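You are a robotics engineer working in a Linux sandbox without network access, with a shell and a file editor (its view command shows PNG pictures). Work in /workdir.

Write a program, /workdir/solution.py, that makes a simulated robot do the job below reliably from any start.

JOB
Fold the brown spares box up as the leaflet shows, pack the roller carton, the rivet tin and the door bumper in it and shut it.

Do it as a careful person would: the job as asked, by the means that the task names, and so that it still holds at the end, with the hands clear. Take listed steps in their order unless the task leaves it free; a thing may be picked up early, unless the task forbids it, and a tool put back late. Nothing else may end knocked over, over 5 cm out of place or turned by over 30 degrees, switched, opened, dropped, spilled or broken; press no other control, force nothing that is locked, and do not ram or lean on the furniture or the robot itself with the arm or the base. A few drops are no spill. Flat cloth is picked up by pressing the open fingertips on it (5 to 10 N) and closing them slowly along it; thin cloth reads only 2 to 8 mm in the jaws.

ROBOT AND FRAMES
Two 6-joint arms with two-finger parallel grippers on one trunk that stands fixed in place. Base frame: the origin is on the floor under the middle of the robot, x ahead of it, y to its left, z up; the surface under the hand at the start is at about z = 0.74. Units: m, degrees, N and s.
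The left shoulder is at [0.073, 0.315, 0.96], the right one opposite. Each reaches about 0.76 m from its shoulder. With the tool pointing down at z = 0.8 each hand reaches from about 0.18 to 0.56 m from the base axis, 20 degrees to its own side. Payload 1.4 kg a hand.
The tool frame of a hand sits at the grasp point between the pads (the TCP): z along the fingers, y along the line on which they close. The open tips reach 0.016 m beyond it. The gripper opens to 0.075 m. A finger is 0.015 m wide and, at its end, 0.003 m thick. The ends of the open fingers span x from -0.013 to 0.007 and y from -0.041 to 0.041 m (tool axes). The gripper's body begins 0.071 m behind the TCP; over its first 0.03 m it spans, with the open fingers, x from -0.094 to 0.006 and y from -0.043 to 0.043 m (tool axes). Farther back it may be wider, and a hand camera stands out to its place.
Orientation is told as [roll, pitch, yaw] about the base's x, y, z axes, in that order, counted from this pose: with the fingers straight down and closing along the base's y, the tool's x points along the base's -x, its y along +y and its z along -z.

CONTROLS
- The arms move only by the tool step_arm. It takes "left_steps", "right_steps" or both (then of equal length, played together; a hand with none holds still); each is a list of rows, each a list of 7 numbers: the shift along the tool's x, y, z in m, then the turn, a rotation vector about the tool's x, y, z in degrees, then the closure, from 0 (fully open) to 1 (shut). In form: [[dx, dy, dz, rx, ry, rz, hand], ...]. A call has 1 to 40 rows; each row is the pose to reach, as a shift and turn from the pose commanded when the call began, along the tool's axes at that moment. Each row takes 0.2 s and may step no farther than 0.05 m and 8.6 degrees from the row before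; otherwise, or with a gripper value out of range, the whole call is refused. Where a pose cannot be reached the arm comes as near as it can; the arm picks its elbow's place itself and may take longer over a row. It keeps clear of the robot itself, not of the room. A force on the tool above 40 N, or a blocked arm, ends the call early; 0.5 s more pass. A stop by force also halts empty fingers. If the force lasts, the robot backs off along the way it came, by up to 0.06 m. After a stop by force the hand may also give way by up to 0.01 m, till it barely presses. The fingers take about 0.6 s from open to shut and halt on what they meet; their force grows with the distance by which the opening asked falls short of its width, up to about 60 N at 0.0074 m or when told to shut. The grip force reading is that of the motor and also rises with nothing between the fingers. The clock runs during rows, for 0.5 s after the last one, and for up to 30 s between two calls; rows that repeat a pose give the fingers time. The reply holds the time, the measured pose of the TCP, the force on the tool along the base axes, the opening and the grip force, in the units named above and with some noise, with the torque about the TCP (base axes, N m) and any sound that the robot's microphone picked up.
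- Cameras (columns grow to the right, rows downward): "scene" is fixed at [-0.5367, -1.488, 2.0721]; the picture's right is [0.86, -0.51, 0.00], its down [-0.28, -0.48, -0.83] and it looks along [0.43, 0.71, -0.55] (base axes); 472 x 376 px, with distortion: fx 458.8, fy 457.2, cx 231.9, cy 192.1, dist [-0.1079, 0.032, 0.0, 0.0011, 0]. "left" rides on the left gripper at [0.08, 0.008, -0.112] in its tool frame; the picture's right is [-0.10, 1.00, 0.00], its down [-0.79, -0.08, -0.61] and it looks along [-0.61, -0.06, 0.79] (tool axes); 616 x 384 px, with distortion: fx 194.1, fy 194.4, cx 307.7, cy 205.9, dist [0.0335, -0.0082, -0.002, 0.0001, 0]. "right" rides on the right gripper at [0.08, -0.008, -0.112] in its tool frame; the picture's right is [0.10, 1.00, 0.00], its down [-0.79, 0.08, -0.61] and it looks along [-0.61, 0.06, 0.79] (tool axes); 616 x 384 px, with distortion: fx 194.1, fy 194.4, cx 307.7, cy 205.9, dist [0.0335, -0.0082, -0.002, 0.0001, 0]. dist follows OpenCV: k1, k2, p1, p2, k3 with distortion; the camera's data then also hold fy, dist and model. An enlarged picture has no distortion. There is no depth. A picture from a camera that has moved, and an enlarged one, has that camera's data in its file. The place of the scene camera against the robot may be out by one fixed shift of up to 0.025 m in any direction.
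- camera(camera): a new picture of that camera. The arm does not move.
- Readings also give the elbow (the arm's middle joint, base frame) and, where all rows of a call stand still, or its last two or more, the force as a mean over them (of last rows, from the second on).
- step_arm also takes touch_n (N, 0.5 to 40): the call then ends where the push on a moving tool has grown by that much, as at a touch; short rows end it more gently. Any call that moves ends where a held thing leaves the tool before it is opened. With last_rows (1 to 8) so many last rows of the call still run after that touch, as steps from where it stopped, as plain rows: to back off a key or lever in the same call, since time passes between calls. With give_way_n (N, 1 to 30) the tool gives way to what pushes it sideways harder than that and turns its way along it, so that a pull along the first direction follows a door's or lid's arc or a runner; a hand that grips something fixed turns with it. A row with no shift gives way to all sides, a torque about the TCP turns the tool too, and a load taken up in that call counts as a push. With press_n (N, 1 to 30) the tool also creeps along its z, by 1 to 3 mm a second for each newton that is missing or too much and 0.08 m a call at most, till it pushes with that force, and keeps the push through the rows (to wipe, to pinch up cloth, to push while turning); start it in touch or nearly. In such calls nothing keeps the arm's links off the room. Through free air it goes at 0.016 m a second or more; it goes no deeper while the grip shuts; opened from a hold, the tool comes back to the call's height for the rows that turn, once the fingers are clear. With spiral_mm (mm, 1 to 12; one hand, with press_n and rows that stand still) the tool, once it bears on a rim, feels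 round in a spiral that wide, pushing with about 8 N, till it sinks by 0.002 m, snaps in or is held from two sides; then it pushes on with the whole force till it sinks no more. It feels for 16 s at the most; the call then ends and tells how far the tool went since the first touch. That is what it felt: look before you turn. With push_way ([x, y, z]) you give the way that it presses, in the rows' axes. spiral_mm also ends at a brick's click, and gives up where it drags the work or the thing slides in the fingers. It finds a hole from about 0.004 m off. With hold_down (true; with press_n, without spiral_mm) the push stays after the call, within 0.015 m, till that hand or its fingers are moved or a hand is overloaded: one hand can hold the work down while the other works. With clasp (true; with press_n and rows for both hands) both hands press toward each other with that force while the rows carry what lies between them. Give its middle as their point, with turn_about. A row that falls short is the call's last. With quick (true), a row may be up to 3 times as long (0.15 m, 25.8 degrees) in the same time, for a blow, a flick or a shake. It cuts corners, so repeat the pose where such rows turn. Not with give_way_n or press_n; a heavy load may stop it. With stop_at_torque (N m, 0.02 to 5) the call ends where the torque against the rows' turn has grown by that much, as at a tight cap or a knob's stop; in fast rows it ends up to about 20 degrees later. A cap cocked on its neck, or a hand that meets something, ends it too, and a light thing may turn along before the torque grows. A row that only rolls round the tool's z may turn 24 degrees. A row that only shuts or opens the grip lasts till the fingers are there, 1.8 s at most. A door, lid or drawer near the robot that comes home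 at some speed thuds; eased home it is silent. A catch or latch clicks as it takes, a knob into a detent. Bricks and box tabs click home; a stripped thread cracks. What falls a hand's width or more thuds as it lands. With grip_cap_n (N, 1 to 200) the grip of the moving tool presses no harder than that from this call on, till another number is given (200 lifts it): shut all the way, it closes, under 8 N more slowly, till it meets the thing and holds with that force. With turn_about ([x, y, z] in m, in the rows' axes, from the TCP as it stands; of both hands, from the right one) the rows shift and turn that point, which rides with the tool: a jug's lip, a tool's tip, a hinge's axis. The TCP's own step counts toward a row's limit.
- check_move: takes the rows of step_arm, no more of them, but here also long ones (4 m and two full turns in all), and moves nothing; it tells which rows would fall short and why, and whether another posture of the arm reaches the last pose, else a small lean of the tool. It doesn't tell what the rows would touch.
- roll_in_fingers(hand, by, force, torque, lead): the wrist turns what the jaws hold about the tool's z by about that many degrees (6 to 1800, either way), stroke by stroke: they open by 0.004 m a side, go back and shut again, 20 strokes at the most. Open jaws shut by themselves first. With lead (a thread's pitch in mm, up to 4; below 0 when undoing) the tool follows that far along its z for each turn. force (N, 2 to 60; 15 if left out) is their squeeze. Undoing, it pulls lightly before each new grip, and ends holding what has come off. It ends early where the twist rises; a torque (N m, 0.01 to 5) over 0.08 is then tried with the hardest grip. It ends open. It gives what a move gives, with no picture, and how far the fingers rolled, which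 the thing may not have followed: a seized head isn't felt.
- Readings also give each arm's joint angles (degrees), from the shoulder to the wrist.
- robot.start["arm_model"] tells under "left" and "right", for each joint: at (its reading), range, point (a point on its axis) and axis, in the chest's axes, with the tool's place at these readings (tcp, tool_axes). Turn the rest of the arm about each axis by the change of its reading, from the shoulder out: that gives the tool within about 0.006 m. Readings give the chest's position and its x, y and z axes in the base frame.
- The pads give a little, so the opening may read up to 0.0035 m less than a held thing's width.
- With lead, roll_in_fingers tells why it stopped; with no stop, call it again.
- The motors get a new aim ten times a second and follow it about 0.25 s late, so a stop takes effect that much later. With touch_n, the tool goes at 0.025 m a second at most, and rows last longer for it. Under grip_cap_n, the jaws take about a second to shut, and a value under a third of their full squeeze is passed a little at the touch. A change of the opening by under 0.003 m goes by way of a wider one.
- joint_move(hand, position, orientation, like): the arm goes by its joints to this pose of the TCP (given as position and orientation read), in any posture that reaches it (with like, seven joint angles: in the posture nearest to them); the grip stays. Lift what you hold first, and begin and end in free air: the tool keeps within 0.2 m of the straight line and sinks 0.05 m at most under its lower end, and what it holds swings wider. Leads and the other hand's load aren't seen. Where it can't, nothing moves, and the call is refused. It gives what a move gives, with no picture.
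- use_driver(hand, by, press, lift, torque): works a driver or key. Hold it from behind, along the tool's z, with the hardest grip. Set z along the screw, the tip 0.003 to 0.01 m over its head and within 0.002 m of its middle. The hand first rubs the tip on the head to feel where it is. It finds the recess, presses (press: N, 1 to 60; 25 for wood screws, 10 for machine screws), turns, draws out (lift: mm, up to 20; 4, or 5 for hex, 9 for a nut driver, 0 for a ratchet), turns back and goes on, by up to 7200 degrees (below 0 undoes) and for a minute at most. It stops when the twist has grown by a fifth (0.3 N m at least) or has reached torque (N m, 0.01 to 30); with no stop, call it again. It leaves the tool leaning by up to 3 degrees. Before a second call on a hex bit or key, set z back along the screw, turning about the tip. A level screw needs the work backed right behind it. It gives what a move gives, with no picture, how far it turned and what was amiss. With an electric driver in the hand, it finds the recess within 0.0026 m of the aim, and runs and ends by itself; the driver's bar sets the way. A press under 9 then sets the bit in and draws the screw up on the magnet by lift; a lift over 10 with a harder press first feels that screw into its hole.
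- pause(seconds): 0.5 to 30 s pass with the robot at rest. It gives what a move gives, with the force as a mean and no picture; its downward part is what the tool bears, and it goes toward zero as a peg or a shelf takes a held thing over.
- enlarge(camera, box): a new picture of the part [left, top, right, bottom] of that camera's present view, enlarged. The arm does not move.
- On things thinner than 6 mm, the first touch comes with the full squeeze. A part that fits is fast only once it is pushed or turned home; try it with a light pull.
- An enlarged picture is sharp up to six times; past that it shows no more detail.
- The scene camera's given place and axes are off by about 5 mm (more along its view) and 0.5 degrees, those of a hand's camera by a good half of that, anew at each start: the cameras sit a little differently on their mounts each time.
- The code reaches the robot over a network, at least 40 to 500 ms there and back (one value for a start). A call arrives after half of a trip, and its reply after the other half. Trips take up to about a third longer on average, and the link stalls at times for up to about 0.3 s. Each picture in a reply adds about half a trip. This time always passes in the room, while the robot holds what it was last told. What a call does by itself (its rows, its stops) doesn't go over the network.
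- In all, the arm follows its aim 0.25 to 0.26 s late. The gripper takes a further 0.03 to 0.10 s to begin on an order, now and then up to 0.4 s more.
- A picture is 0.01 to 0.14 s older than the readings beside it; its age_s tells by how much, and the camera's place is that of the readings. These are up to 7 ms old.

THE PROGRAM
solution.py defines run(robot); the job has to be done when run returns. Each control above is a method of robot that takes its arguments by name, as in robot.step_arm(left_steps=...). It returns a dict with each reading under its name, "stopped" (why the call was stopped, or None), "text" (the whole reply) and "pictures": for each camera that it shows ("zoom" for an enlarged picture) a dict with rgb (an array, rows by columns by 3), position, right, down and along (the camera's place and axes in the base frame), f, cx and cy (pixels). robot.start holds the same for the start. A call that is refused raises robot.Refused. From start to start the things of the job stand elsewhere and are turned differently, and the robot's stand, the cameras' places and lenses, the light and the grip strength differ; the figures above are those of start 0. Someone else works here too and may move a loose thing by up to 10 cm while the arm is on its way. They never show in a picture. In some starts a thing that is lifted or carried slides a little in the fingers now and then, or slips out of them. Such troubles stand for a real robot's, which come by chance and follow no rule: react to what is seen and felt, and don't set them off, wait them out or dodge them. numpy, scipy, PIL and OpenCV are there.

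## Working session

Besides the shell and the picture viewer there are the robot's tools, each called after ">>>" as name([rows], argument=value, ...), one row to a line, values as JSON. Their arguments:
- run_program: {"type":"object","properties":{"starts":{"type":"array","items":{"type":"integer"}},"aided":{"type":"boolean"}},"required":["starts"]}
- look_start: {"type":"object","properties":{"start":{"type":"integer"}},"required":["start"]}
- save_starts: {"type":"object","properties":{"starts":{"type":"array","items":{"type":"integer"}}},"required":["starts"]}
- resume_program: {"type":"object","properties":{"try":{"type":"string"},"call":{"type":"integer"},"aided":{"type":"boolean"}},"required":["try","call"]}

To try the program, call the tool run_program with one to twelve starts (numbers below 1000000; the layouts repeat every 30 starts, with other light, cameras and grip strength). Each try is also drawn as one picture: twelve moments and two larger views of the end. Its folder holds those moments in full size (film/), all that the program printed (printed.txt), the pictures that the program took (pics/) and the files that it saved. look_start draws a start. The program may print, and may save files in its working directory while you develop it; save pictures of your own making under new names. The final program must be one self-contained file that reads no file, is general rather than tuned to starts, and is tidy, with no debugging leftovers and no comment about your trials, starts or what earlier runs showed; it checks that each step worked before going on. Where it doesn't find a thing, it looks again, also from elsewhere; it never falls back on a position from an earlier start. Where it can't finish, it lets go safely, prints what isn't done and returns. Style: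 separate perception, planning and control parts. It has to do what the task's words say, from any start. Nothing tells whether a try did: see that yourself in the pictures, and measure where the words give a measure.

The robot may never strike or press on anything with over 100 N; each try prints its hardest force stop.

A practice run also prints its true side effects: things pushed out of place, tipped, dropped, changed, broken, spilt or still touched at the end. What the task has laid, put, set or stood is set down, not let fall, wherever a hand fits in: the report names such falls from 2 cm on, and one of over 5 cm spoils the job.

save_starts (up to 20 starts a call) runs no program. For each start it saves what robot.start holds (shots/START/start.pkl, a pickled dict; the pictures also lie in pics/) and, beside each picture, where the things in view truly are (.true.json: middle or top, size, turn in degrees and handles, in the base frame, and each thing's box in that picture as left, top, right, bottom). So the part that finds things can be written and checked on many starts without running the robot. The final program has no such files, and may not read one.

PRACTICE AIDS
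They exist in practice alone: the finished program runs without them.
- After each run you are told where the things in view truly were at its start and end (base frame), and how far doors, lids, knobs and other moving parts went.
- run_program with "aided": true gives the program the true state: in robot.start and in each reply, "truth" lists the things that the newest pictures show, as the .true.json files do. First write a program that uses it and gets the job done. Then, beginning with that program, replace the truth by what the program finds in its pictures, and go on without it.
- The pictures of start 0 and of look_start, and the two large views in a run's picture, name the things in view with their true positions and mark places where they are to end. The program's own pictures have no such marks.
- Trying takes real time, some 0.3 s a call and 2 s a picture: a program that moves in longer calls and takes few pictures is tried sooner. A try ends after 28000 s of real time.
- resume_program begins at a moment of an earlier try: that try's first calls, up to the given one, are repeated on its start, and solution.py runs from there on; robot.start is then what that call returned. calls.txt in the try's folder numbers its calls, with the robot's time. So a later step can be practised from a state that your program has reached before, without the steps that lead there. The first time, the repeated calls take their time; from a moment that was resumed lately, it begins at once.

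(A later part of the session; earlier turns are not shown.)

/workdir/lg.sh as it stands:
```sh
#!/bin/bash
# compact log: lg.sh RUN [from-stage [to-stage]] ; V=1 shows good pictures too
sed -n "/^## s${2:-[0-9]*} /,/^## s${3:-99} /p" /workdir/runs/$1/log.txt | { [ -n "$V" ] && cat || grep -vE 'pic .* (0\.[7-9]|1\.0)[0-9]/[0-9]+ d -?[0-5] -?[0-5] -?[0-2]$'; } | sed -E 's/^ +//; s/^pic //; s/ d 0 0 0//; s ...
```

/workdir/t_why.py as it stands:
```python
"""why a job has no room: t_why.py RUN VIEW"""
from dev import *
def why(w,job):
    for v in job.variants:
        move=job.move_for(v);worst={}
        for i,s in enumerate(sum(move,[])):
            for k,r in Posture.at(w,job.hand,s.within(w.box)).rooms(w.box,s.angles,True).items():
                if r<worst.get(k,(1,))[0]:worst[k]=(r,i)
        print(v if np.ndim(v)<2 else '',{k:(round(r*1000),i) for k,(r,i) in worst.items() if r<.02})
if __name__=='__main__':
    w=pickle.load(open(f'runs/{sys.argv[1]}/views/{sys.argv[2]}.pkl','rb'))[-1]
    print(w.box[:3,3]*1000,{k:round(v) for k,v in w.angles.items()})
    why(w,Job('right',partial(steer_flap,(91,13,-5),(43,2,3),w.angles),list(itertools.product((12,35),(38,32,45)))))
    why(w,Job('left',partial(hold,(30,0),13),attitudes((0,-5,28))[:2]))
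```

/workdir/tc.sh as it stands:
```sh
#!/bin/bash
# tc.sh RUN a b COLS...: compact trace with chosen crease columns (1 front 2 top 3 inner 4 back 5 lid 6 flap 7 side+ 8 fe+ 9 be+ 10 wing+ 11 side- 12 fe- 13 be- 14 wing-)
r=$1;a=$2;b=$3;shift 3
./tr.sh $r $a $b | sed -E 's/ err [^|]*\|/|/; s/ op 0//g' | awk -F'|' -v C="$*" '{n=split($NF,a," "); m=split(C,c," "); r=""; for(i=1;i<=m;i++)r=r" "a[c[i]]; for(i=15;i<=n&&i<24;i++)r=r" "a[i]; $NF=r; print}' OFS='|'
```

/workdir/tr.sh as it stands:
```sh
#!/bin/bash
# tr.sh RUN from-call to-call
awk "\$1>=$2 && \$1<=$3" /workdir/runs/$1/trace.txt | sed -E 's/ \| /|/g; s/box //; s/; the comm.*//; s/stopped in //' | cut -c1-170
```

```bash
cd /workdir && cat src/e_control.py
```

```text
from d_moves import *  # build: drop
import re
from contextlib import suppress

# ======================================================================================
# Control
# ======================================================================================

ROW = 0.2
ROWS_A_CALL = 40
FULL_SQUEEZE = 200
SLIDING_FRICTION = 0.5
CUT_SHORT = r".*(?:out of reach|commanded pose is now).*"


class Arm:
    """Turns true tool poses into rows for one arm, and keeps track of what it was told."""

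    def __init__(self, hand, world, reading):
        self.hand, self.world = hand, world
        self.queue = []
        self.closure = 0.0
        self.squeeze = self.told_squeeze = FULL_SQUEEZE
        self.read(reading)
        self.restart()

    def read(self, reading):
        turn = Rotation.from_euler("xyz", reading[self.hand + "_orientation"], degrees=True)
        self.reading = pose(reading[self.hand + "_position"], turn.as_matrix() @ DOWN)
        self.joints = backward(self.hand, self.reading)
        self.opening = reading[self.hand + "_opening"]

    def restart(self):
        """Take up the command from where the arm stands."""
        self.told, self.aim_joints, self.lead = self.reading, self.joints, np.zeros(6)
        self.push = np.zeros(3)
        self.queue.clear()

    @property
    def strain(self):
        """How far a load holds each joint off its aim."""
        return backward(self.hand, self.told) - self.lead * JOINT_FRICTION - self.joints

    @property
    def links(self):
        """The joint angles behind the gears, which give under a load."""
        return self.joints - self.strain * GEAR_GIVE

    @property
    def exerted(self):
        softness = tip_jacobian(self.hand, self.joints) / JOINT_STIFFNESS[:, None]
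        return np.linalg.lstsq(softness, self.strain, rcond=None)[0]

    @property
    def tool(self):
        return self.world.tool(self.hand, self.links)

    @property
    def lag(self):
        """From the fingertips to where they are meant to be."""
        return apply(self.aim, TIP) - apply(self.tool, TIP)

    @property
    def aim(self):
        return self.world.tool(self.hand, self.aim_joints)

    def confirm(self, tolerance, complaint):
        """Make sure that the fingertips have got to where they are meant to be."""
        self.world.lagged(self, complaint)  # build: drop
        if np.linalg.norm(self.lag) > tolerance:
            raise Trouble(complaint)

    def _add(self, joints):
        if joint_margin(joints) < -3:
            raise Trouble(f"the {self.hand} arm cannot reach that far")
        self.lead = np.clip(self.lead + (joints - self.aim_joints) / 0.12, -1, 1)
        self.aim_joints = joints
        led = pushing(self.hand, joints, self.push) + self.lead * JOINT_FRICTION
        led = np.clip(led, *(JOINT_LIMITS + [0.5, -0.5]).T)
        last, target = self.queue[-1][0] if self.queue else self.told, forward(self.hand, led)
        count = self._rows(last, target, 0.048, 8.3)
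        self.queue += [(blend(last, target, (i + 1) / count), self.closure, self.push)
                       for i in range(count)]

    @staticmethod
    def _rows(a, b, shift, turn):
        change = inverse(a) @ b
        return max(1, int(np.ceil(max(np.linalg.norm(change[:3, 3]) / shift,
                                      np.linalg.norm(rotvec(change)) / turn))))

    def line(self, tool, speed=0.15, push=(0, 0, 0)):
        """Go straight to a pose; push is the force that the tips are to exert there."""
        start, old, new = self.aim, self.push, np.asarray(push, float)
        count = self._rows(start, pose((new - old) * 2 * MM) @ tool, speed * ROW, 7.0)
        for i in range(count):
            self.push = old + (new - old) * (i + 1) / count
            self._add(self.world.joints_for(self.hand, blend(start, tool, (i + 1) / count)))
        return self

    def swing(self, joints):
        """Go by the joints, through free air."""
        start = self.aim_joints
        count = int(np.abs(joints - start).max() / 7) + 1
        for i in range(count):
            self._add(start + (joints - start) * (i + 1) / count)
        return self

    def follow(self, steps):
        for step in steps:
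            self.open(step.opening).line(step.tool, step.speed, step.push).wait(round(step.dwell / ROW))
        return self

    def lift(self, height, way=Z):
        """Stop pushing, then draw back."""
        return self.line(self.aim, 0.1).line(pose(unit(way) * height) @ self.aim, 0.1)

    def catch_up(self):
        """Push a little more or less, so that the fingertips get to where they are meant to be."""
        way = unit(self.push)
        return self.line(self.aim, 0.03, self.push + way * np.clip(250 * self.lag @ way, -1, 1))

    def brace(self, worker, weight):
        """Keep bearing down, and meet the other hand's queued sideways push row by row."""
        for _, _, push in worker.queue[len(self.queue):]:
            self.push = np.append(-0.3 * push[:2], -weight)
            self._add(self.aim_joints)
        return self

    def wait(self, rows=1):
        for _ in range(rows):
            self._add(self.aim_joints)
        return self

    def open(self, width):
        self.closure = float(np.clip(1 - width / FULL_OPENING, 0, 1))
        return self

    def rows(self, count):
        """The next rows of the queue; the last one is repeated if there are too few."""
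        self.queue += self.queue[-1:] * (count - len(self.queue))
        changes = [(inverse(self.told) @ target, closure) for target, closure, _ in self.queue[:count]]
        return [[*map(float, change[:3, 3]), *map(float, rotvec(change)), closure]
                for change, closure in changes]

    def played(self, count):
        self.told, self.queue = self.queue[count - 1][0], self.queue[count:]


class Mirror:
    """The robot with left and right exchanged, in its controls, its readings and its pictures."""

    FLIP = np.array([1, -1, 1])

    def __init__(self, robot):
        self.robot, self.Refused = robot, robot.Refused
        self.start = self._readings(robot.pause(seconds=0.5))

    def _readings(self, reply):
        signs = {"_position": self.FLIP, "_orientation": -self.FLIP, "_opening": 1}
        return {**reply, **{other_hand(hand) + key: np.multiply(reply[hand + key], sign)
                            for hand in HANDS for key, sign in signs.items()}}

    def step_arm(self, **arguments):
        signs = [*self.FLIP, *-self.FLIP, 1]
        steps = {other_hand(hand) + "_steps": np.multiply(arguments.pop(hand + "_steps"), signs).tolist()
                 for hand in HANDS if hand + "_steps" in arguments}
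        return self._readings(self.robot.step_arm(**steps, **arguments))

    def joint_move(self, hand, position, orientation):
        return self._readings(self.robot.joint_move(hand=other_hand(hand), position=(self.FLIP * position).tolist(),
                                                    orientation=(-self.FLIP * orientation).tolist()))

    def camera(self, camera):
        real = self.robot.camera(camera=other_hand(camera))["pictures"][other_hand(camera)]
        rgb = np.asarray(real["rgb"])[:, ::-1]
        picture = {**real, **{key: self.FLIP * real[key] for key in ("position", "down", "along")},
                   "right": -self.FLIP * real["right"], "rgb": rgb, "cx": rgb.shape[1] - 1 - real["cx"],
                   "dist": np.multiply(real["dist"], [1, 1, 1, -1, 1])}
        return {"pictures": {camera: picture}}


class Rig:
    """The robot: plays what the arms have queued and takes pictures."""

    def __init__(self, robot, world):
        self.robot, self.world = robot, world
        self.arms = {hand: Arm(hand, world, robot.start) for hand in HANDS}
        self.text = ""

    def use_mirror(self):
        """From now on work in the mirror image of the room."""
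        flip = pose(rotation=np.diag(Mirror.FLIP))
        told = {other_hand(hand): flip @ arm.told @ flip for hand, arm in self.arms.items()}
        self.robot = Mirror(self.robot)
        for hand, arm in self.arms.items():
            arm.read(self.robot.start)
            arm.restart()
            arm.told = told[hand]

    def follow(self, **steps):
        """Queue steps in the box's frame. Two hands keep in step with each other."""
        for pair in zip(*steps.values()):
            arms = [self.arms[hand].follow([step.within(self.world.box)]) for hand, step in zip(steps, pair)]
            for arm in arms:
                arm.wait(max(len(other.queue) for other in arms) - len(arm.queue))
        return self

    def play(self, carrying=False):
        self.text = ""
        while any(arm.queue for arm in self.arms.values()):
            busy = [arm for arm in self.arms.values() if arm.queue]
            count = min(ROWS_A_CALL, max(len(arm.queue) for arm in busy))
            arguments = {arm.hand + "_steps": arm.rows(count) for arm in busy}
            if any(arm.squeeze != arm.told_squeeze for arm in busy):
                arguments["grip_cap_n"] = min(arm.squeeze for arm in busy)
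                for arm in busy:
                    arm.squeeze = arm.told_squeeze = arguments["grip_cap_n"]
            reply = self._call("step_arm", **arguments)
            why = reply["stopped"] or "".join(re.findall(CUT_SHORT, reply["text"]))
            if why and (carrying or "left the tool" not in why):
                for arm in busy:
                    arm.restart()
                self.retell()
                raise Trouble(f"a move was cut short ({why})")
            for arm in busy:
                arm.played(min(map(int, re.findall(r"row (\d+)", why) + [count])))
            if why:
                print("   resumed after", why)  # build: drop
                self.retell()

    def retell(self):
        """Make sure that the arms' commands are the ones on record. A stop resets both."""
        def tell(arm):
            turn = Rotation.from_matrix(arm.told[:3, :3] @ DOWN).as_euler("xyz", degrees=True)
            return self._call("joint_move", hand=arm.hand, position=arm.told[:3, 3].tolist(),
                              orientation=turn.tolist())

        pressing_first = sorted(self.arms.values(), key=lambda arm: arm.push[2])
        for _ in range(5):
            if not any(tell(arm)["stopped"] for arm in pressing_first):
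                return

    def _call(self, control, **arguments):
        try:
            reply = getattr(self.robot, control)(**arguments)
        except self.robot.Refused as refusal:
            raise Trouble(f"{control} was refused ({refusal})") from refusal
        self.text += reply["text"]
        for arm in self.arms.values():
            arm.read(reply)
        return reply

    def travel(self, **steps):
        """Take one hand or both through free air to the poses of these steps."""
        goals = [(hand, self.world.joints_for(hand, step.tool), step.opening)
                 for hand, step in steps.items()]
        orders = list(itertools.permutations(goals))
        if len(goals) == 2:
            orders += [((b[0], REST[b[0]], b[2]), a, b) for a, b in orders]
        for order in orders:
            ways = self._ways(order)
            if ways:
                for (hand, goal, opening), way in zip(order, ways):
                    arm = self.arms[hand]
                    arm.squeeze = FULL_SQUEEZE
                    if opening < arm.opening - 3 * MM:
                        arm.open(opening).wait(2)
                        self.play()
                    if np.abs(goal - arm.aim_joints).max() > 0.5 or opening > arm.opening + 3 * MM:
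                        for joints in way:
                            arm.open(opening).swing(joints)
                        self.play()
                    if np.abs(arm.strain).max() > 2:
                        print("   strain", arm.strain)  # build: drop
                        self.retell()
                return
        raise Trouble("there is no free way for the hands")

    def _ways(self, order):
        state = {hand: (arm.aim_joints, arm.opening, arm.push) for hand, arm in self.arms.items()}
        ways = []
        for hand, goal, opening in order:
            start = state.pop(hand)[0]
            (other, stance), = state.items()
            last = len(ways) == len(order) - 1
            ways.append(find_way(self.world, hand, start, goal, opening,
                                 Posture(self.world, other, *stance), -4 * MM if last else 12 * MM))
            if ways[-1] is None:
                return None
            state[hand] = (goal, opening, np.zeros(3))
        return ways

    def stand_by(self, **moves):
        """Take the hands to the beginnings of these moves, and out of the way if they have none."""
        self.travel(**{hand: moves[hand][0][0].within(self.world.box) if hand in moves
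                       else Step(self.world.tool(hand, REST[hand]), FULL_OPENING)
                       for hand in sorted(HANDS, key=moves.__contains__)})

    def get_ready(self, *jobs):
        moves = choose_moves(self.world, *jobs)
        self.stand_by(**{job.hand: move for job, move in zip(jobs, moves)})
        return moves

    def push_along(self, arm, steps, weight):
        """Follow steps against a resistance, never far ahead of the fingertips and harder where they stall.

        The other hand bears down with this weight meanwhile.
        """
        steps = [step.within(self.world.box) for step in steps]
        places = np.array([apply(step.tool, TIP) for step in steps])
        ways = [unit(way) for way in np.gradient(places, axis=0)]
        told = reached = extra = 0
        while told < len(steps) - 1:
            ahead = np.clip(reached + 4, told, len(steps) - 1)
            extra = extra + 1 if ahead == told else extra * (0.5 if ahead > told + 1 else 1)
            if extra > 5:
                raise Trouble("the panel does not give way")
            for k in range(told, ahead + 1):
                arm.line(steps[k].tool, steps[k].speed, steps[k].push + extra * ways[reached])
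            self.arms[other_hand(arm.hand)].brace(arm, weight)
            self.play()
            told, reached = ahead, np.linalg.norm(places - apply(arm.tool, TIP), axis=1).argmin()

    def slide(self, start, goal):
        """With both hands bearing down on the box, slide it over the table."""
        def tips():
            return [apply(arm.tool, TIP) * [1, 1, 0] for arm in self.arms.values()]

        def span(a, b):
            return pose((a + b) / 2, rot(Z * heading(b - a)))

        def to_go(tool):
            return apply(goal @ tool, TIP) - apply(self.world.box @ tool, TIP)

        held = {arm: inverse(start) @ arm.aim for arm in self.arms.values()}
        grip, (shift, turn) = inverse(span(*tips())) @ start, difference(start, goal)
        for arm, tool in held.items():
            arm.line(arm.aim, 0.02, arm.push - SLIDING_FRICTION * arm.push[2] * unit(to_go(tool)))
        for share in np.linspace(0, 1, int(max(shift / (7 * MM), turn / 2)) + 2)[1:]:
            for arm, tool in held.items():
                arm.line(blend(start, goal, share) @ tool, push=arm.push)
        for rounds_left in (2, 1, 0):
            self.play()
            self.world.place_box(span(*tips()) @ grip)
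            if rounds_left and max(np.linalg.norm(to_go(tool)) for tool in held.values()) > 4 * MM:
                for arm, tool in held.items():
                    arm.line(arm.aim, 0.01, arm.push + np.clip(220 * to_go(tool), -2.5, 2.5))

    def set_down(self, arm):
        """Lower what a hand holds until it rests on something."""
        with suppress(Trouble):
            while arm.opening > 15 * MM and arm.aim[2, 3] > TABLE_Z + 20 * MM and arm.exerted[2] > -4:
                arm.line(pose(-8 * MM * Z) @ arm.aim, 0.02)
                self.play(carrying=True)

    def let_go(self):
        """Open the fingers a little and draw the hands back from whatever they touch."""
        for arm in sorted(self.arms.values(), key=lambda arm: -arm.tool[2, 3]):
            for way in (Z - arm.tool[:3, 2], Z, -arm.tool[:3, 2]):
                with suppress(Trouble):
                    arm.queue.clear()
                    if arm.tool[2, 3] < TABLE_Z + 0.2:
                        arm.open(arm.opening + 15 * MM).line(arm.aim).wait(4).lift(0.08, way)
                        self.play()
                    break

    def view(self, hand):
        picture = self.robot.camera(camera=hand)["pictures"][hand]
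        arms = {arm.hand: (arm.links, arm.opening) for arm in self.arms.values()}
        return View(picture, hand, arms, self.world.cast[hand])
```

```bash
cd /workdir && cat src/d_moves.py; cat t_pinch4.py
```

```text
from d_plan import *  # build: drop

# ======================================================================================
# Planning: the moves. Each is a list of phases in the box's frame, and begins with a phase
# of one step in free air. Places are in mm here.
# ======================================================================================

TIP_CORNERS = mm(*[(x, y, 0) for x in (6, -5) for y in (-2, 2)])
WIDTH = {"inner": 49.7, "side": 52.5, "flap": 45.0}


def tip_at(place, turn):
    """The tool's pose with the fingertips over a place and about as low as it."""
    return pose(mm(*place) - turn @ TIP - Z * 0.7 * (TIP_CORNERS @ turn[2]).min(), turn)


def touch_down(at, opening, weight):
    """Steps that land softly on at(0), coming from at(height), and then bear down."""
    return [Step(at(12), opening, speed=0.08), Step(at(6), opening, speed=0.03),
            Step(at(0), opening, speed=0.016), Step(at(0), opening, -3 * Z, 0.016),
            Step(at(0), opening, -weight * Z, 0.04)]


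def hold(spot, weight, turn):
    """Bear down on a panel that lies flat."""
    def at(height):
        return tip_at((*spot, BOARD / MM + height), turn)

    return [[Step(at(70))], touch_down(at, 0.0, weight)]


def pinch(crease, top, along, weight, dip, turn):
    """Lift a flat edge: one finger stands inside the crease, the other one draws the edge up.

    That outer finger aims below the table by the dip.
    """
    panel, width = PANELS[crease], WIDTH[crease.strip("+-")]
    inset = 11 if crease == "inner" else 14
    stand = panel.pivot / MM + np.abs(panel.axis) * along - panel.outward * inset + Z * 1.4
    wide, down = (inset + width + 9) * MM, -weight * Z

    def at(angle, opening=None, height=0):
        span = panel.outward * (inset + width * cos(angle)) + Z * (width * sin(angle) - BOARD / MM - dip)
        span = unit(span) * opening / MM if opening else span
        slope = heading([span @ panel.outward, span[2]])
        return tip_at(stand + span / 2 + Z * height, rot(panel.axis * slope) @ turn)

    catch = touch_down(lambda height: at(0, wide, height), wide, weight) + [Step(at(0), 0, down, 0.03, dwell=1)]
    lift = [Step(at(angle), 0, down, 0.05, {crease: angle}) for angle in np.linspace(0, top, 8)[1:]]
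    leave = [Step(at(top, wide), wide, down, 0.03, dwell=0.2), Step(at(top, wide, 2), wide, speed=0.08),
             Step(at(top, wide, 20), wide), Step(at(0.3 * top, wide, 50), wide)]
    return [[Step(at(0, wide, 30), wide)], catch, lift[:-1] + [lift[-1].held_for(0.6)], leave]


def rest_angle(top):
    """The angle to which a crease springs back after it was held at this one."""
    return 0.63 * (top - 10)


def push_over(crease, start, top, along, opening, turn):
    """Fold a panel whose edge is off the table, and ease it back. An open hand uses its outer finger."""
    panel, width = PANELS[crease], WIDTH[crease.strip("+-")]
    hinge = panel.pivot / MM + np.abs(panel.axis) * along
    taper, thickness = (0, 1.4) if opening else (10, 4.4)
    finger = heading([-turn[:, 2] @ panel.outward, -turn[2, 2]]) + taper
    to_middle = pose(-turn[:, 1] * np.sign(turn[:, 1] @ panel.outward) * opening / 2)

    def spoke(angle):
        return panel.outward * cos(angle) + Z * sin(angle)

    def at(angle, back=0, up=0):
        face = max(angle, finger)
        overlap = np.interp(angle - finger, [-25, 10], [np.clip(width * sin(start) - 2, 5, 12), 12])
        place = hinge + width * spoke(angle) - overlap * spoke(face) - thickness * spoke(face + 90)
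        return to_middle @ tip_at(np.maximum(place, [-np.inf, -np.inf, 0.5]) + panel.outward * back + Z * up, turn)

    def push(angle):
        return (np.interp(angle - start, [0, 25], [0, 4]) * spoke(angle + 90)
                - np.interp(angle - finger, [-70, -45, -15, 30], [6, 3.5, 1.5, 0]) * spoke(angle))

    rest = max(start, rest_angle(top))
    meet = [Step(at(start, 16, 8), opening), Step(at(start, 16), opening, speed=0.02),
            Step(at(start), opening, push(start), 0.03)]
    over = [Step(at(angle), opening, push(angle), 0.06, {crease: angle})
            for angle in np.linspace(start, top, int(abs(top - start) / 8) + 2)]
    back = [Step(at(angle), opening, push(angle) * share, 0.08, {crease: angle})
            for angle, share in np.linspace((top, 1), (rest, 0), 7)[1:]]
    return [[Step(at(start, 16, 35), opening)], meet, over,
            back + [Step(at(rest, 10, up), opening, angles={crease: rest}) for up in (0, 45)]]


def ear_name(side, end):
    return ("front" if end > 0 else "back") + " ear" + "+-"[side < 0]


def on_ear(side, end, wall, ear, up=0):
    """The place at which an ear is gripped, and the angles of the two creases that carry it."""
    name = ear_name(side, end)
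    angles = {name: ear, PANELS[name].parent: wall}
    return apply(fold(angles)[name], mm(side * (119 + up), end * 114, 1.4)) / MM, angles


def twist(step, start, top, slack):
    """Take a small panel between the fingers and swing it in. The hand begins turned ahead by the slack."""
    rest = rest_angle(top) - 2
    swing = [step(angle, 1.5 + 0.6 * max(0, slack - angle))
             for angle in np.linspace(start, top, int(abs(top - start) / 7) + 2)]
    back = [step(angle, 1.5) for angle in np.linspace(top, rest, 6)]
    return [[step(start, 45, 50)], [step(start, 45)] + swing + [swing[-1].held_for(5)],
            back + [step(rest, 30).held_for(0.2), step(rest, 30, 50)]]


def twist_ear(side, end, now, top, slack, turn):
    name = ear_name(side, end)

    def step(ear, opening, up=0):
        wall = np.interp(ear - now[name], [0, 20], [now[PANELS[name].parent], 80])
        place, angles = on_ear(side, end, wall, ear, up)
        turned = rot(Y * side * 10) @ rot(Z * side * end * max(ear, slack)) @ turn
        return Step(tip_at(place, turned), opening * MM, speed=0.08, angles=angles)

    return twist(step, now[name], top, slack)


def twist_wing(name, top, now, slack):
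    """The wrist ends up tilted away from the wing's crease, so that the inner finger clears the lid."""
    side = PANELS[name].outward[0]

    def step(wing, opening, up=0):
        angles = {**now, "back": now["back"] + np.interp(wing - now[name], [0, 60], [0, 4])}
        tilt = np.interp(wing, [slack, top], [-13, 22 * side])
        turn = fold({**angles, name: max(wing, slack)})[name][:3, :3] @ rot(X * 90) @ attitude(90 - 90 * side, tilt)
        place = apply(fold({**angles, name: wing})[name], mm(side * 118, -238, 1.4))
        return Step(pose(place - turn @ (TIP + Z * up * MM), turn), opening * MM, speed=0.08, angles=FLAT)

    return twist(step, now[name], top, slack)


def bear_on_ear(side, wall, ear, lean_x):
    """Grip a back ear and press it on the floor, which stands its side wall upright."""
    def step(wall, opening, up=0, weight=0, speed=0.08):
        place, angles = on_ear(side, -1, wall, ear)
        turn = rot(Y * side * (86 - wall)) @ attitude(side * (90 - ear), lean_x)
        return Step(tip_at(place + Z * up, turn), opening * MM, -weight * Z, speed, angles)

    return [[step(wall, 30, 50)],
            [step(wall, 30), step(wall, 0).held_for(0.6), step(92, 0, 0, 5, 0.03), step(92, 0, 0, 14, 0.05)],
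            [step(92, 0, 0, 2, 0.1), step(92, 30), step(92, 30, 5)], [step(92, 30, 60)]]


# ---- Strokes across the front and back creases. A row holds the place (y, z) of one fingertip,
# the hand's lean towards +y, its opening and the force (y, z) that it exerts. Strokes run
# along the panels, so their clearances are reckoned as if the box were flat.

FLAT = dict.fromkeys(CREASES, 0.0)
FRONT, BACK = ("front", "top", "inner"), ("back", "lid", "flap")


def stroke(rows, finger, leans_x=(0, 0), parts=4, speed=0.05):
    """Steps from the first row on. The finger is 1 for the one towards +y, else -1."""
    rows, steps = np.vstack([np.linspace(a, b, parts + 1)[1:] for a, b in zip(rows, rows[1:])] or rows), []
    for lean_x, (y, z, lean, opening, *push) in zip(np.linspace(*leans_x, len(rows)), rows):
        turn = attitude(0, lean_x, lean)
        place = mm(0, y, z) - turn @ (TIP + Y * finger * opening * MM / 2)
        steps.append(Step(pose(place, turn), opening * MM, (0, *push), speed, FLAT))
    return steps


def outside(panel, distance, **angles):
    """The place (y, z) on a panel's outer face at this distance from its crease."""
    flat = PANELS[panel].pivot * Y + PANELS[panel].outward * distance * MM
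    return apply(fold(angles)[panel], flat)[1:] / MM


def on_inner(front, top, inner, distance):
    place = outside("inner", distance, front=front, top=top, inner=inner)
    return place + [2 * max(0, sin(front + top + inner)), 0]


def roll_front(angles):
    """Raise the front wall, roll the inner wall over it and lever its tabs into their slots."""
    now = np.array([angles["front"], angles["top"], angles["inner"]])

    def on(front, top, inner, distance):
        return on_inner(*np.maximum((front, top, inner), now), distance)

    def astride(y, z, lean, heel, *push):
        return (y, z, lean, (heel - y) / cos(lean), *push)

    def squeezing(rows, parts):
        return [Step(step.tool, 0, step.push, step.speed, FLAT) for step in stroke(rows, -1, (-5, -5), parts)]

    upright = [(*on(70, 15, 15, 31), 25, 36, -2, -2), (*on(82, 16, 15, 31), 22, 36, -2, -1),
               astride(*on(91, 28, 26, 32), 15, 90, -2.9, -4.1), astride(*on(91, 42, 26, 32), 15, 90, -2.3, -4.7)]
    if now[0] < 20:
        edge = outside("inner", 50, **angles)
        y, z = edge[0] - 2, max(2.5, edge[1] - 10)
        entry = [(y + 13, z + 34, 42, 0, 0, 0), (y + 13, z + 6, 42, 0, 0, 0),
                 (y + 13, z, 42, 0, 0, 0), (y, z, 42, 0, -4.5, 0)]
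        rising = [(*on(10, 12, 14, 46), 42, 0, -4.5, 1), (*on(30, 15, 15, 44), 38, 0, -3, 0.5),
                  (*on(55, 15, 15, 43), 30, 36, -2, 0)]
    else:
        y, z = on(0, 0, 0, 31)
        entry = [(y + 25, z + 35, 30, 20, 0, 0), (y + 15, z + 8, 30, 20, 0, 0), (y, z, 30, 20, -1, 0)]
        rising = []
    over = [astride(*on(91, 62, 26, 33), 20, 86, -1.5, -5), astride(*on(91, 62, 26, 19), 25, 78, -4, -7),
            astride(*on(91, 66, 26, 19), 25, 80, -2, -7)]
    down = [astride(50, 45, 22, 80, -1.5, -9), astride(50, 38, 20, 80, -1.5, -10),
            astride(49, 26, 12, 79, -1.5, -7), astride(48, 14, 3, 79, -1, -4), astride(48, 8, 0, 79, 0, -2.5)]
    shut, levered = (67.5, 7, 0, 10.4, 0, -4), (67.5, 7, -9, 14, 0, -9)
    return [stroke(entry[:1], -1),
            stroke(entry[:2], -1, parts=1, speed=0.1) + stroke(entry[1:], -1, parts=1, speed=0.025)
            + stroke(entry[-1:] + rising + upright, -1),
            stroke(upright[-1:] + over, -1), stroke(over[-1:] + down, -1, (0, -5)),
            squeezing([shut], 1) + squeezing([shut, levered], 12) + squeezing([levered, shut], 5)
            + stroke([shut, (67.5, 7, 0, 11, 0, -1.5)], -1, (-5, -5), 1) * 6,
            stroke([(67, 7, 0, 12, 0, -1.5), (52, 9, 0, 42, 0, 0), (52, 90, 0, 42, 0, 0)], -1, (-5, -5))]


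def steer_flap(goal, rest, now, grip):
    """Grip the lid's flap and lead it to a goal, then ease it to rest. These are angles of BACK."""
    (along, tilt), flattest = grip, 31

    def step(angles, opening=0, away=0, up=0, speed=0.1):
        slope, angles = sum(angles), dict(zip(BACK, angles))
        turn = rot(X * (90 - slope)) @ attitude(0, -tilt)
        rise = np.clip(2 * (slope - flattest), 0, slope)
        place = mm(along, *outside("flap", 24, **angles)) + mm(0, -away * cos(rise), away * sin(rise) + up)
        return Step(pose(place - turn @ (TIP - Y * BOARD / 2), turn), opening * MM, speed=speed, angles=angles)

    start, wide = np.array([now[crease] for crease in BACK]), 44
    if start[0] + start[1] < 4:
        start, wide = np.maximum(start, [1, 0, 0]), 27
    start[2] += max(0, flattest - start.sum())
    catch = [step(start, wide, 38, 8), step(start, wide, 38, speed=0.02), step(start, wide, speed=0.04),
             step(start).held_for(0.8)]
    lead = [step(angles) for angles in np.linspace(start, goal, 17)[1:]]
    ease = [step(angles) for angles in np.linspace(goal, rest, 9)[1:]]
    return [[step(start, wide, 45, 25)], catch, lead + [lead[-1].held_for(5)],
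            ease + [step(rest, 27).held_for(0.4), step(rest, 27, 55)]]


# ---- Shutting. The hand at the back brings the lid down. The hand at the front backs up the
# front wall, tucks the flap in behind it and presses the lid home. Their steps match one by one.

AJAR = 55  # where the lid is told to stand while the flap swings over the front wall


def in_step(front, back):
    return {"left": stroke(front, -1, (-8, -8), 5, 0.07), "right": stroke(back, 1, (-8, -8), 5, 0.07)}


def on_lid(back, lid, distance, lean, opening, force=None):
    """A row that pushes the lid from behind, somewhat downward so that the box does not tip."""
    force = force or min(200 / distance, np.interp(lid, [7, 12], [1.7, 9]))
    slope = back + lid
    return (*outside("lid", distance, back=back, lid=lid), lean, opening,
            force * (sin(slope) + 0.35 * cos(slope)), force * (cos(slope) - 0.35 * sin(slope)))


def astride_lid(lid, *push, gap=0):
    """A row with one finger on the lid and the other one behind the back wall."""
    place = outside("lid", 42, back=90, lid=lid)
    span = place - [-78 - gap, 42]
    return (*place, -heading(span), np.hypot(*span), *push)


LID_AJAR = (115, 140, 45, 0, 0, 0), astride_lid(AJAR, 1, -4.5, gap=3)
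LID_TUCKED = (100, 115, 42, 0, 0, 0), astride_lid(76, 1.5, -4.5)


def swing_lid(angles):
    def swung(back, lid, *rest):
        return on_lid(max(back, angles["back"]), np.clip(angles["lid"], lid, 58), *rest)

    y, z = outside("lid", 48, **angles)
    slope = angles["back"] + angles["lid"]
    lean, behind = (np.interp(slope, [30, 60], ends) for ends in ([-68, -55], [85, 36 * sin(slope)]))
    swing = [(y, z, lean, 0, 0, 0), swung(70, 20, 47, -48, 15, 1.6), swung(90, 30, 45, -45, 45),
             swung(90, 48, 43, -42, 50), astride_lid(AJAR, 1.5, -4.5, gap=3)]
    back = [*[(y - behind, z - 25 * min(cos(slope), 0), lean, 0, 0, 0)] * 3, *swing, *[LID_AJAR[1]] * 2]
    front = [(125, 80, 45, 0, 0, 0), (95, 43, 45, 0, 0, 0), (80, 43, 45, 0, 0, 0),
             *[(80, 43, 45, 0, -0.9 * row[4], 0) for row in swing], (125, 55, 50, 0, 0, 0), LID_AJAR[0]]
    return in_step(front[:1], back[:1]), in_step(front, back)


def tuck_flap(rest):
    """The finger comes down along the lid's own arc, sticks to the flap and then steers both."""
    def on_flap(lid, flap, force):
        y, z = outside("flap", 33, back=89, lid=lid + 1, flap=flap)
        return y + 1, z, 45, 0, force * cos(lid + flap), -force * sin(lid + flap)

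    front = [on_flap(50, rest, 0), on_flap(59, rest + 3, 0), on_flap(65, rest + 14, 1), on_flap(66, 92, 2.2),
             on_flap(66, 108, 3.2), on_flap(71, 105, 3.2), on_flap(75, 101, 3)]
    back = [LID_AJAR[1], LID_AJAR[1], astride_lid(AJAR + 2, 1.5, -4), astride_lid(AJAR + 5, 3, -3.5),
            astride_lid(AJAR + 7, 4, -3.5), astride_lid(68, 4, -3.5), astride_lid(76, 3.8, -4)]
    y, z = front[-1][:2]
    return (in_step([LID_AJAR[0], *front], [LID_AJAR[1], *back]),
            in_step([front[-1], (y + 18, z + 8, 45, 0, 0, 0), LID_TUCKED[0]], [back[-1], *[LID_TUCKED[1]] * 2]))


def over_lid():
    """Where the hands begin if the flap is in already."""
    return in_step([LID_TUCKED[0]], [(-55, 95, -32, 52, 0, 0)])


def press_lid():
    pressing, clear = (48, 54, 25, 0, -1, -8), (-70, 120, -25, 60, 0, 0)
    down = in_step([LID_TUCKED[0], (45, 105, 25, 0, 0, 0), (47, 66, 25, 0, 0, -1), (48, 56, 25, 0, 0, -2), pressing],
                   [LID_TUCKED[1], LID_TUCKED[1], astride_lid(84, 2, -4), astride_lid(88, 2, -4), astride_lid(88, 3.5, -4)])
    away = in_step([pressing, *[(48, 54, 25, 0, 0, -6)] * 2, (48, 57, 25, 0, 0, 0), (60, 130, 25, 0, 0, 0)],
                   [astride_lid(88, 3.5, -4), astride_lid(88, 0, 0), clear, clear, clear])
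    return down, away


# ---- Carrying things

def grasps(thing):
    """Poses of the tool in a thing's frame, each with the width gripped and how unsure it is."""
    if thing.is_round:
        ways = itertools.product([0], (0, -15, -28, -38, -45), range(0, 360, 15))
    else:
        ways = [*itertools.product([0], (0, -15, 15, -30), (0, 180)),
                *itertools.product([0], (0, -15, -30), (90, 270) * bool(thing.size[0] < 63 * MM)),
                *itertools.product((10, -10, 18, -18), (0, -20), (0, 180))]
    for roll, tilt, azimuth in ways:
        turn = rot(Z * azimuth) @ attitude(0, tilt, roll)
        middle = Z * (thing.size[2] / 2 + 2 * MM)
        width = thing.size[1 - azimuth // 90 % 2]
        unsure = (0.2 * abs(tilt) + 1.5 * abs(roll)) * MM + 0.3 * (width - thing.size[1])
        yield pose(middle - turn @ mm(-3, 0, 8), turn), width, unsure


def carry(world, thing, goal, grasp, width):
    """Take a thing to the goal, no higher above the table than it has to be."""
    def step(frame, height, opening, speed=0.1, **rest):
        return Step(inverse(world.box) @ pose(Z * height * MM) @ frame @ grasp, opening, speed=speed, **rest)

    def clear(frame, height):
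        frame = pose(Z * height * MM) @ frame
        balls = np.vstack([thing.balls(frame), hand_balls(frame @ grasp, width)])
        return min([gap_to_box(world.box, world.angles, balls)]
                   + [other.gaps(balls).min() for other in world.others(thing)]) > 12 * MM

    count = int(np.linalg.norm((goal - thing.frame)[:3, 3]) / 0.03) + 5
    frames = [blend(thing.frame, goal, share) for share in np.linspace(0, 1, count)]
    heights = [next((height for height in (14, 40, 75) if clear(frame, height)), 90) for frame in frames]
    heights = [max(heights[max(k - 1, 0):k + 2]) for k in range(count)]
    wide, ajar = min(width + 26 * MM, FULL_OPENING), min(width + 10 * MM, FULL_OPENING)
    return [[step(thing.frame, max(heights[0], 55), FULL_OPENING)],
            [step(thing.frame, 25, wide), step(thing.frame, 0, wide, 0.04, dwell=0.2),
             step(thing.frame, 0, 0, dwell=1)],
            [step(thing.frame, 8, 0, 0.04)] + [step(*place, 0) for place in zip(frames, heights)],
            [step(goal, 14, 0, 0.06), step(goal, 0, 0, 0.016), step(goal, 0, 0, 0.016, push=-1.5 * Z, dwell=0.4)],
            [step(goal, 0, 0), step(goal, 0, ajar, dwell=0.6), step(goal, 30, ajar, 0.06), step(goal, 80, ajar)]]


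def plan_carry(world, hand, thing, goals, like=None):
    """A roomy way to take a thing to one of the goals. A grasp like the given pose is preferred."""
    def room(tool, opening):
        rooms = Posture.at(world, hand, Step(tool, opening)).rooms(touching=True, handled=thing)
        return min(*rooms.values(), 20 * MM)

    takings, options = [], []
    for grasp, width, unsure in grasps(thing):
        taking = room(thing.frame @ grasp, min(width + 26 * MM, FULL_OPENING))
        unsure += 0 if like is None else 0.1 * MM * difference(like, thing.frame @ grasp)[1]
        takings += [(taking - unsure, grasp, width)] * bool(taking > 0)
    for merit, grasp, width in sorted(takings, key=lambda option: -option[0])[:16]:
        for rank, goal in enumerate(goals):
            leaving = room(goal @ grasp, width + 10 * MM)
            options += [(merit + leaving - 2 * MM * rank / len(goals), goal, grasp, width)] * bool(leaving > 0)
    options.sort(key=lambda option: -option[0])
    job = Job(hand, lambda option: carry(world, thing, *option[1:]), options[:20], thing)
    return choose_moves(world, job, wanted=3 * MM)[0]


WORK_ZONE = mm([(-178, -335, 0), (178, 140, 50)], [(-100, 0, 0), (100, 196, 50)], [(-25, -400, 0), (55, 240, 50)])


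def work_zone_gaps(start, goal, balls):
    """To all that the box sweeps on its way to the goal, and to the room for folding it there."""
    swept = [(blend(start, goal, share), block) for share in np.linspace(0, 1, 5) for block in PANEL_BLOCKS]
    flat = balls * [1, 1, 0, 1] + [0, 0, TABLE_Z, 0]
    return np.min([gaps_to_block(carried(inverse(frame), flat), block)
                   for frame, block in swept + [(goal, block) for block in WORK_ZONE]], 0)


def from_left_arm(frame):
    return np.linalg.norm(frame[:2, 3] - ARM_BASE["left"][:2])


def parking_places(world, thing, workplace):
    """Places for a thing near the left hand and out of the way, the roomiest first."""
    room = world.room
    frames = [pose([x, y, TABLE_Z], rot(Z * yaw)) for x in np.arange(0.27, 0.62, 0.015)
              for y in np.arange(0.1, 0.45, 0.015) for yaw in (0, 90)]
    balls = np.array([thing.balls(frame) for frame in frames])
    flat = balls.reshape(-1, 4)
    gaps = [work_zone_gaps(world.box, workplace, flat) - 7 * MM, room.gaps(flat) - 50 * MM,
            flat[:, 0] - room.near - 5 * MM, room.left - flat[:, 1] - 12 * MM]
    gaps += [other.gaps(flat) - 15 * MM for other in world.others(thing)]
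    reach = np.array([from_left_arm(frame) for frame in frames])
    merits = np.minimum(np.min(gaps, 0).reshape(balls.shape[:2]).min(1), 30 * MM) - 0.6 * (reach - 0.36) ** 2 - (reach > 0.53)
    return [frames[k] @ pose(rotation=rot(Z * yaw)) for k in np.argsort(-merits)[:3]
            for yaw in (range(0, 360, 60) if thing.is_round else (0, 180))]


def handover_places(world):
    """A place on the flat blank that both hands reach."""
    spot = np.clip(apply(inverse(world.box), [0.35, 0, 0]), mm(-50, -220, 2.8), mm(50, 130, 2.8))
    return [world.box @ pose(spot, rot(Z * yaw)) for yaw in (0, 180, 45, 225, 90, 270)]


def packing_places(world, thing):
    return [world.box @ pose(thing.slot, rot(Z * yaw)) for yaw in range(0, 360, 15 if thing.is_round else 180)]
from t_wing2 import worst,ints
from t_mc import *
import collections
def worst(w,hand,move):
    st=sum(move,[]);st=st[::2]+[p[-1] for p in move];res={}
    for s in st:
        p=Posture.at(w,hand,s.within(w.box))
        for k,r in p.rooms(w.box,s.angles,True).items():
            if k=='joints':k+=str(1+np.minimum(p.joints-JOINT_LIMITS[:,0],JOINT_LIMITS[:,1]-p.joints).argmin()) if abs(r-joint_margin(p.joints)*2.5*MM)<1e-4 else 'S'
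            if r<res.get(k,(1,))[0]:res[k]=(r,st.index(s))
    k=min(res,key=res.get);return round(res[k][0]*1000),f'{k}@{res[k][1]}'
W=list(worlds(3))
for crease,daz in[('side+',(0,)),('side-',(0,))]:
  way=PINCHES[crease]
  for w,rng in W:
    for k in CREASES:w.expect(k,0,1)
    put(w,rng,way.station,3)
  for d in daz:
   for dl in(0,2,-2):
    att=np.add(way.attitude,(d,*dl*np.abs(PANELS[crease].axis[:2])))
    r=sorted(worst(w,way.hand,pinch(crease,way.angle,way.along,20,way.dip,attitude(*att))) for w,_ in W)
    print(crease,att,r[:4],r[16])
```

```bash
cd /workdir && cat t_mc.py; ./lg.sh 082_start149 0 5 | cut -c1-260 | head -70; ls runs/082_start149 | head -30
```

```text
"""feasibility of lid moves over real calibrations and box scatter"""
from t_why import *
import glob,copy
def worlds(seed=0,n=99):
    rng=np.random.default_rng(seed)
    for f in sorted(glob.glob('runs/07[359]_*/s9.pkl'))[:n]:
        w=pickle.load(open(f,'rb'))[0];w.things=[]
        for k,v in {**LOCKED,'back ear+':87,'back ear-':87}.items():w.expect(k,v,2)
        w.name=f[5:-7];yield w,rng
def put(w,rng,station,dy=0):
    wk=Worker.__new__(Worker);wk.world=w;g=wk.workplace(station)
    w.place_box(pose(g[:3,3]+mm(rng.uniform(-7,12),rng.uniform(-11,5)+dy,0),rot(Z*rng.uniform(-4,4))))
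def limit(w,job,move):
    worst={}
    for i,s in enumerate(sum(move,[])):
        p=Posture.at(w,job.hand,s.within(w.box))
        for k,r in p.rooms(w.box,s.angles,True).items():
            if k=='joints':k+=str(1+np.minimum(p.joints-JOINT_LIMITS[:,0],JOINT_LIMITS[:,1]-p.joints).argmin()) if abs(r-joint_margin(p.joints)*2.5*MM)<1e-4 else 'S'
            if r<worst.get(k,(1,))[0]:worst[k]=(r,i)
    return ' '.join(f'{k}{r*1000:+.0f}@{i}' for k,(r,i) in worst.items() if r<.004)
def test(w,label,jobs):
    try:choose_moves(w,*jobs);r=w.chosen[1]*1000
    except Trouble:r=-9
    if r<3:print(w.name,label,ints(w.box[:2,3]*1000),f'{heading(w.box[:,0]):.0f} foot {w.room.foot*1000:.0f} room {r:.0f}',[limit(w,jobs[-1],jobs[-1].move_for(v)) for v in jobs[-1].variants[:4]],flush=True)
    return r
if __name__=='__main__':
    res={}
    for seed in range(int(sys.argv[1]),int(sys.argv[2])):
      for w,rng in worlds(seed):
        put(w,rng,LID,-3);f=Folder.__new__(Folder);f.world=w
        class Got(Exception):pass
        def begin(*jobs):raise Got(jobs)
        f._begin=begin;f.insist=lambda what,attempt,*a,**k:attempt();f.pinch_up=lambda c:None;f.pinched=set()
        for label,angles,fn in [('raise',dict(flap=rng.uniform(8,14)),f.raise_back),('wing+',dict(back=rng.uniform(37,46),lid=rng.uniform(-1,3),flap=rng.uniform(0,6)),partial(f.fold_wing,'wing+')),('wing-',{'wing+':86},partial(f.fold_wing,'wing-')),('flap',{'wing-':86},f.fold_flap)]:
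            for k,v in angles.items():w.expect(k,v,2)
            if len(sys.argv)>3 and label not in sys.argv[3:]:continue
            try:fn()
            except Got as g:res.setdefault(label,[]).append(test(w,label,g.args[0]))
    for k,v in res.items():print(k,len(v),np.percentile(v,[0,5,20,50]))
## s0 call 0;6 r 0.93/336 d -12 12 -1;1 l 0.94/279 d 23 15 -5;carton 422 269 ov 0.75 sh 0.75 err -16 12 3;tin 231 137 err -13 8 0;bumper 328 -434 ov 0.89 sh 0.91 err 11 17 1;box 364 -68 -7 err -8 13 2.3 ;carton 422 271 ov 0.90 sh 0.78 err -16 14 1;tin 232 136 
s1 call 40;# moving tin aside 40 t62;tin 245 128 err 1 -1 0;tin 350 328 err -1 0 0;# moving bumper aside 47 t94;bumper 294 -447 err 29 -4 -3;bumper 261 -443 err 2 -1 3;bumper 260 -442 err 1 0 1;bumper 357 -15 err 0 1 -0;# moving bumper aside 59 t126;bumper 358
s2 call 67;# lifting edge of inner 67 t154;# sliding box 67 t154;box 353 -37 -3 err 0 2 0.2 ;box 353 -34 -3 err 1 1 0.1 inner=11/7
s3 call 86;# folding side+ 86 t188;# lifting edge of side+ 86 t188;box 356 -34 -3 err 2 2 0.4 side+=4/4;# lifting edge of side+ 94 t204;box 355 -34 -3 err 2 1 0.4 side+=9/10;box 353 -34 -4 err 2 2 0.4 side+=79/80
s4 call 119;# folding side- 119 t263;# lifting edge of side- 119 t263;# sliding box 119 t263;box 386 -34 -2 err 1 1 0.1 ;!! lifting edge of side-: a move was cut short (left hand out of reach, approached as far as arm can: row 10 (row 10: arm would meet robot'
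calls.txt
film
film.png
log.txt
pics
printed.txt
s0.pkl
s1.pkl
s2.pkl
s3.pkl
s4.pkl
solution.py
texts.txt
trace.txt
views
```

```bash
cd /workdir && grep -n "class Room" -A62 src/c_world.py; ./lg.sh 082_start127 17 | cut -c1-260
```

```text
## s17 call 315;# shutting lid 315 t850;321 r 0.62/72 d -1 0 0;lag lid did  4 2 6;lag flap did 4 9 -4;!! shutting lid: flap did not go behind front wall;334 r 0.50/66 d -3 7 0;333 l 0.47/177 d 0 4 0;330 r 0.00/41 d 0 1 0;329 l 0.62/122 d 1 4 1;box 374 132 -2 e
```

```bash
cd /workdir && grep -n "class Room" -A62 src/c_*.py | cut -d- -f3- ; ./lg.sh 082_start149 4 4 | cut -c1-2500; ./lg.sh 082_start127 17; ./tc.sh 082_start127 314 335 1 4 5 6
```

```text
src/c_things.py:4:class Room:
    """The bounds of the blue table and the place of the leaflet that leans back on it."""

    LEAFLET_LEAN = 20
    CELL = 5 * MM

    def __init__(self, world, views):
        votes, feet = 0, []
        for view in views:
            chart = Chart(view, world.camera(view), (0.1, -0.9), (0.8, 1.6), self.CELL)
            colour = table_colour(chart.rgb[40:90, 100:240][chart.seen[40:90, 100:240]])
            light, tint = chart.rgb.mean(-1) / colour.mean(), warmth(chart.rgb) - warmth(colour)
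            table = chart.seen & (np.abs(tint) < 0.035) & (light > 0.55)
            paper = chart.seen & (tint > 0.06) & (brownness(chart.rgb) < 0.4) & (light > 0.9)
            ends = table[:-6] & table[1:-5] & table[2:-4] & paper[4:-2] & paper[5:-1] & paper[6:]
            votes += np.where(table, 1, -1) * (chart.seen & ((light > 0.55) | (tint > 0.12)))
            feet.append(chart.places[3:-3][ends])
        under_box = (np.abs(apply(inverse(world.box), chart.places) + 65 * MM * Y) < mm(150, 270, 9)).all(-1)
        votes, xs, ys = np.sign(votes) * ~under_box, chart.places[:, 0, 0], chart.places[0, :, 1]
        self.right, self.left = self._run(ys, (votes + under_box > 0)[xs > 0.3].sum(0) > 12)
        votes = votes[:, (ys > self.right) & (ys < self.left)]
        self.near, self.far = self._run(xs, ((votes > 0).sum(1) > 20) & ((votes.sum(1) > 0) | (xs > 0.3)))
        feet = np.vstack(feet)
        feet = feet[(feet[:, 0] > self.near + 0.25) & (feet[:, 0] < self.far - 0.06)]
        feet = feet[(feet[:, 1] > self.right + 0.04) & (feet[:, 1] < self.left - 0.04)]
        self.foot, self.span = self.far, (self.right, self.left)
        if len(feet) > 20:
            self.foot = np.percentile(feet[:, 0], 20)
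            self.span = np.percentile(feet[np.abs(feet[:, 0] - self.foot) < 0.025, 1], [0.5, 99.5])

    @staticmethod
    def _run(places, covered):
        """The ends of the longest stretch of covered places."""
        if not covered.any():
            raise Trouble("the table is not in sight")
        stretch = np.cumsum(~covered)
        longest = places[covered & (stretch == np.bincount(stretch[covered]).argmax())]
        return longest[0], longest[-1]

    def on_table(self, place, margin):
        return (self.near + margin < place[0] < self.far - margin
                and self.right + margin < place[1] < self.left - margin)

    def gaps(self, balls):
        """To the leaflet, the wall and whatever may stand on the neighbouring tables."""
        x, y, height = balls[:, 0], balls[:, 1], balls[:, 2] - TABLE_Z
        leaflet = np.max([(self.foot - x) * cos(self.LEAFLET_LEAN) + height * sin(self.LEAFLET_LEAN),
                          self.span[0] - y, y - self.span[1]], 0)
        neighbours = np.maximum(np.minimum(self.left - y, y - self.right) + 0.05, height - 0.13)
        return np.min([leaflet, neighbours, self.far - x], 0) - balls[:, 3]


class Thing:
    """Something to pack. Its frame lies under its middle, with x along its longer side."""

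    def __init__(self, name, size, slot, coloured, is_round=False):
        self.name, self.size, self.slot = name, mm(*size), mm(*slot, 0) + Z * BOARD
        self.coloured, self.is_round = coloured, is_round
        self.rests = [self.size] if is_round else [self.size, self.size[[0, 2, 1]]]
        self.frame, self.packed = None, False

    def corners(self, frame, size):
        """The corners of its coloured part; of a tin that is the lid."""
## s4 call 119;# folding side- 119 t263;# lifting edge of side- 119 t263;# sliding box 119 t263;box 386 -34 -2 err 1 1 0.1 ;!! lifting edge of side-: a move was cut short (left hand out of reach, approached as far as arm can: row 10 (row 10: arm would meet robot's body; short by 0.003 m and 1.0 degrees));box 386 -33 -2 err -1 1 0.2 side-=0/0;carton 439 254 ov 0.89 sh 0.78 err 1 -3 -1;tin 349 327 ov 0.88 sh 0.88 err -2 -1 0;bumper 527 328 ov 0.89 sh 0.95 err -3 -6 1;# lifting edge of side- 145 t304;!! lifting edge of side-: a move was cut short (left hand out of reach, approached as far as arm can: row 10 (row 10: arm would meet robot's body; short by 0.01 m and 2.0 degrees));box 386 -33 -2 err -1 1 0.2 side-=0/0;carton 439 255 ov 0.90 sh 0.82 err 1 -2 -1;tin 349 327 ov 0.88 sh 0.88 err -2 -1 0;bumper 526 330 ov 0.89 sh 0.95 err -4 -4 1;# lifting edge of side- 160 t338;!! lifting edge of side-: a move was cut short (left hand out of reach, approached as far as arm can: row 10 (row 10: arm would meet robot's body; short by 0.018 m and 3.0 degrees));box 386 -33 -2 err -1 1 0.2 side-=0/0;carton 440 256 ov 0.90 sh 0.80 err 2 -1 1;tin 349 327 ov 0.87 sh 0.87 err -2 -1 0;bumper 527 330 ov 0.88 sh 0.95 err -3 -4 1;# lifting edge of side- 175 t374;!! lifting edge of side-: a move was cut short (left hand out of reach, approached as far as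 arm can: row 10 (row 10: arm would meet robot's body; short by 0.01 m and 2.0 degrees));box 386 -33 -2 err -1 1 0.2 side-=0/0;carton 439 255 ov 0.90 sh 0.80 err 1 -2 1;tin 348 328 ov 0.88 sh 0.88 err -3 0 0;bumper 527 331 ov 0.89 sh 0.96 err -3 -3 3;# lifting edge of side- 190 t411;!! lifting edge of side-: a move was cut short (left hand out of reach, approached as far as arm can: row 10 (row 10: arm would meet robot's body; short by 0.009 m and 2.0 degrees));box 386 -33 -2 err -1 1 0.2 side-=0/0;carton 439 256 ov 0.89 sh 0.79 err 1 -1 1;tin 347 327 ov 0.89 sh 0.89 err -4 -1 0;bumper 527 329 err -3 -5 3;# lifting edge of side- 205 t448;!! lifting edge of side-: a move was cut short (left hand out of reach, approached as far as arm can: row 10 (row 10: arm would meet robot's body; short by 0.008 m and 1.0 degrees));box 386 -33 -2 err -1 1 0.2 side-=0/0;carton 439 255 ov 0.90 sh 0.79 err 1 -2 1;tin 347 328 ov 0.88 sh 0.88 err -4 0 0;bumper 526 330 ov 0.89 sh 0.96 err -4 -4 5;!! folding side-: lifting edge of side- did not work;box 386 -33 -2 err -1 1 0.3 side-=2/0;carton 440 255 ov 0.88 sh 0.77 err 2 -2 -1;tin 348 328 ov 0.88 sh 0.
## s17 call 315;# shutting lid 315 t850;321 r 0.62/72 d -1 0 0;lag lid did  4 2 6;lag flap did 4 9 -4;!! shutting lid: flap did not go behind front wall;334 r 0.50/66 d -3 7 0;333 l 0.47/177 d 0 4 0;330 r 0.00/41 d 0 1 0;329 l 0.62/122 d 1 4 1;box 374 132 -2 err -2 4 0.5 back=34/62 lid=37/22 flap=51/62 ;# shutting lid 334 t901;339 l 0.64/179 d -3 0 0;340 r 0.00/49 d 1 0 0;lag lid did  3 2 6;lag flap did 1 2 1;lag lid did  1 -2 4;354 r 0.67/114 d -6 4 1;353 l 0.55/138 d -1 -2 0;349 l 0.51/98;box 374 138 -3 err 0 -4 -0.1 back=94/89 lid=94/93 ;
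314 l -3 -33 84 op 35 ln 0|373 76 1| 90 39 0 62
316 l -3 -33 85 ln -0|373 76 1| 90 39 0 62
317 l 2 129 79 ln 45|373 76 1| 90 39 0 62
318 r -48 -377 224 ln 2|373 76 1| 90 39 0 62
319 r 0 -222 63 ln -64|373 76 1| 90 39 0 62
322 l 1 114 55 ln 50|r 1 -75 56 op 54 ln -45|372 89 1| 90 90 44 62
323 l 1 104 139 ln 45|r 1 -75 56 op 54 ln -45|372 89 1| 90 90 44 62
324 l -4 20 63 ln 46|r 2 -85 56 op 49 ln -32|373 115 -1| 90 90 36 63
325 l -8 60 131 op 15 ln 45|373 115 -1| 90 90 36 63
326 r 3 -135 128 op 64 ln -30|374 132 -2| 90 62 26 62
327 l -72 203 244 op 75 ln -10|374 132 -2| 90 62 26 62
328 r -39 -455 245 op 75 ln 0|374 132 -2| 90 62 22 62
331 l -36 43 233 op 75 ln 5|374 132 -2| 90 62 22 62
332 r -16 -294 232 op 75 ln -0|374 132 -2| 90 62 22 62
335 l -32 40 234 ln 5|374 132 -2| 90 62 22 62
```

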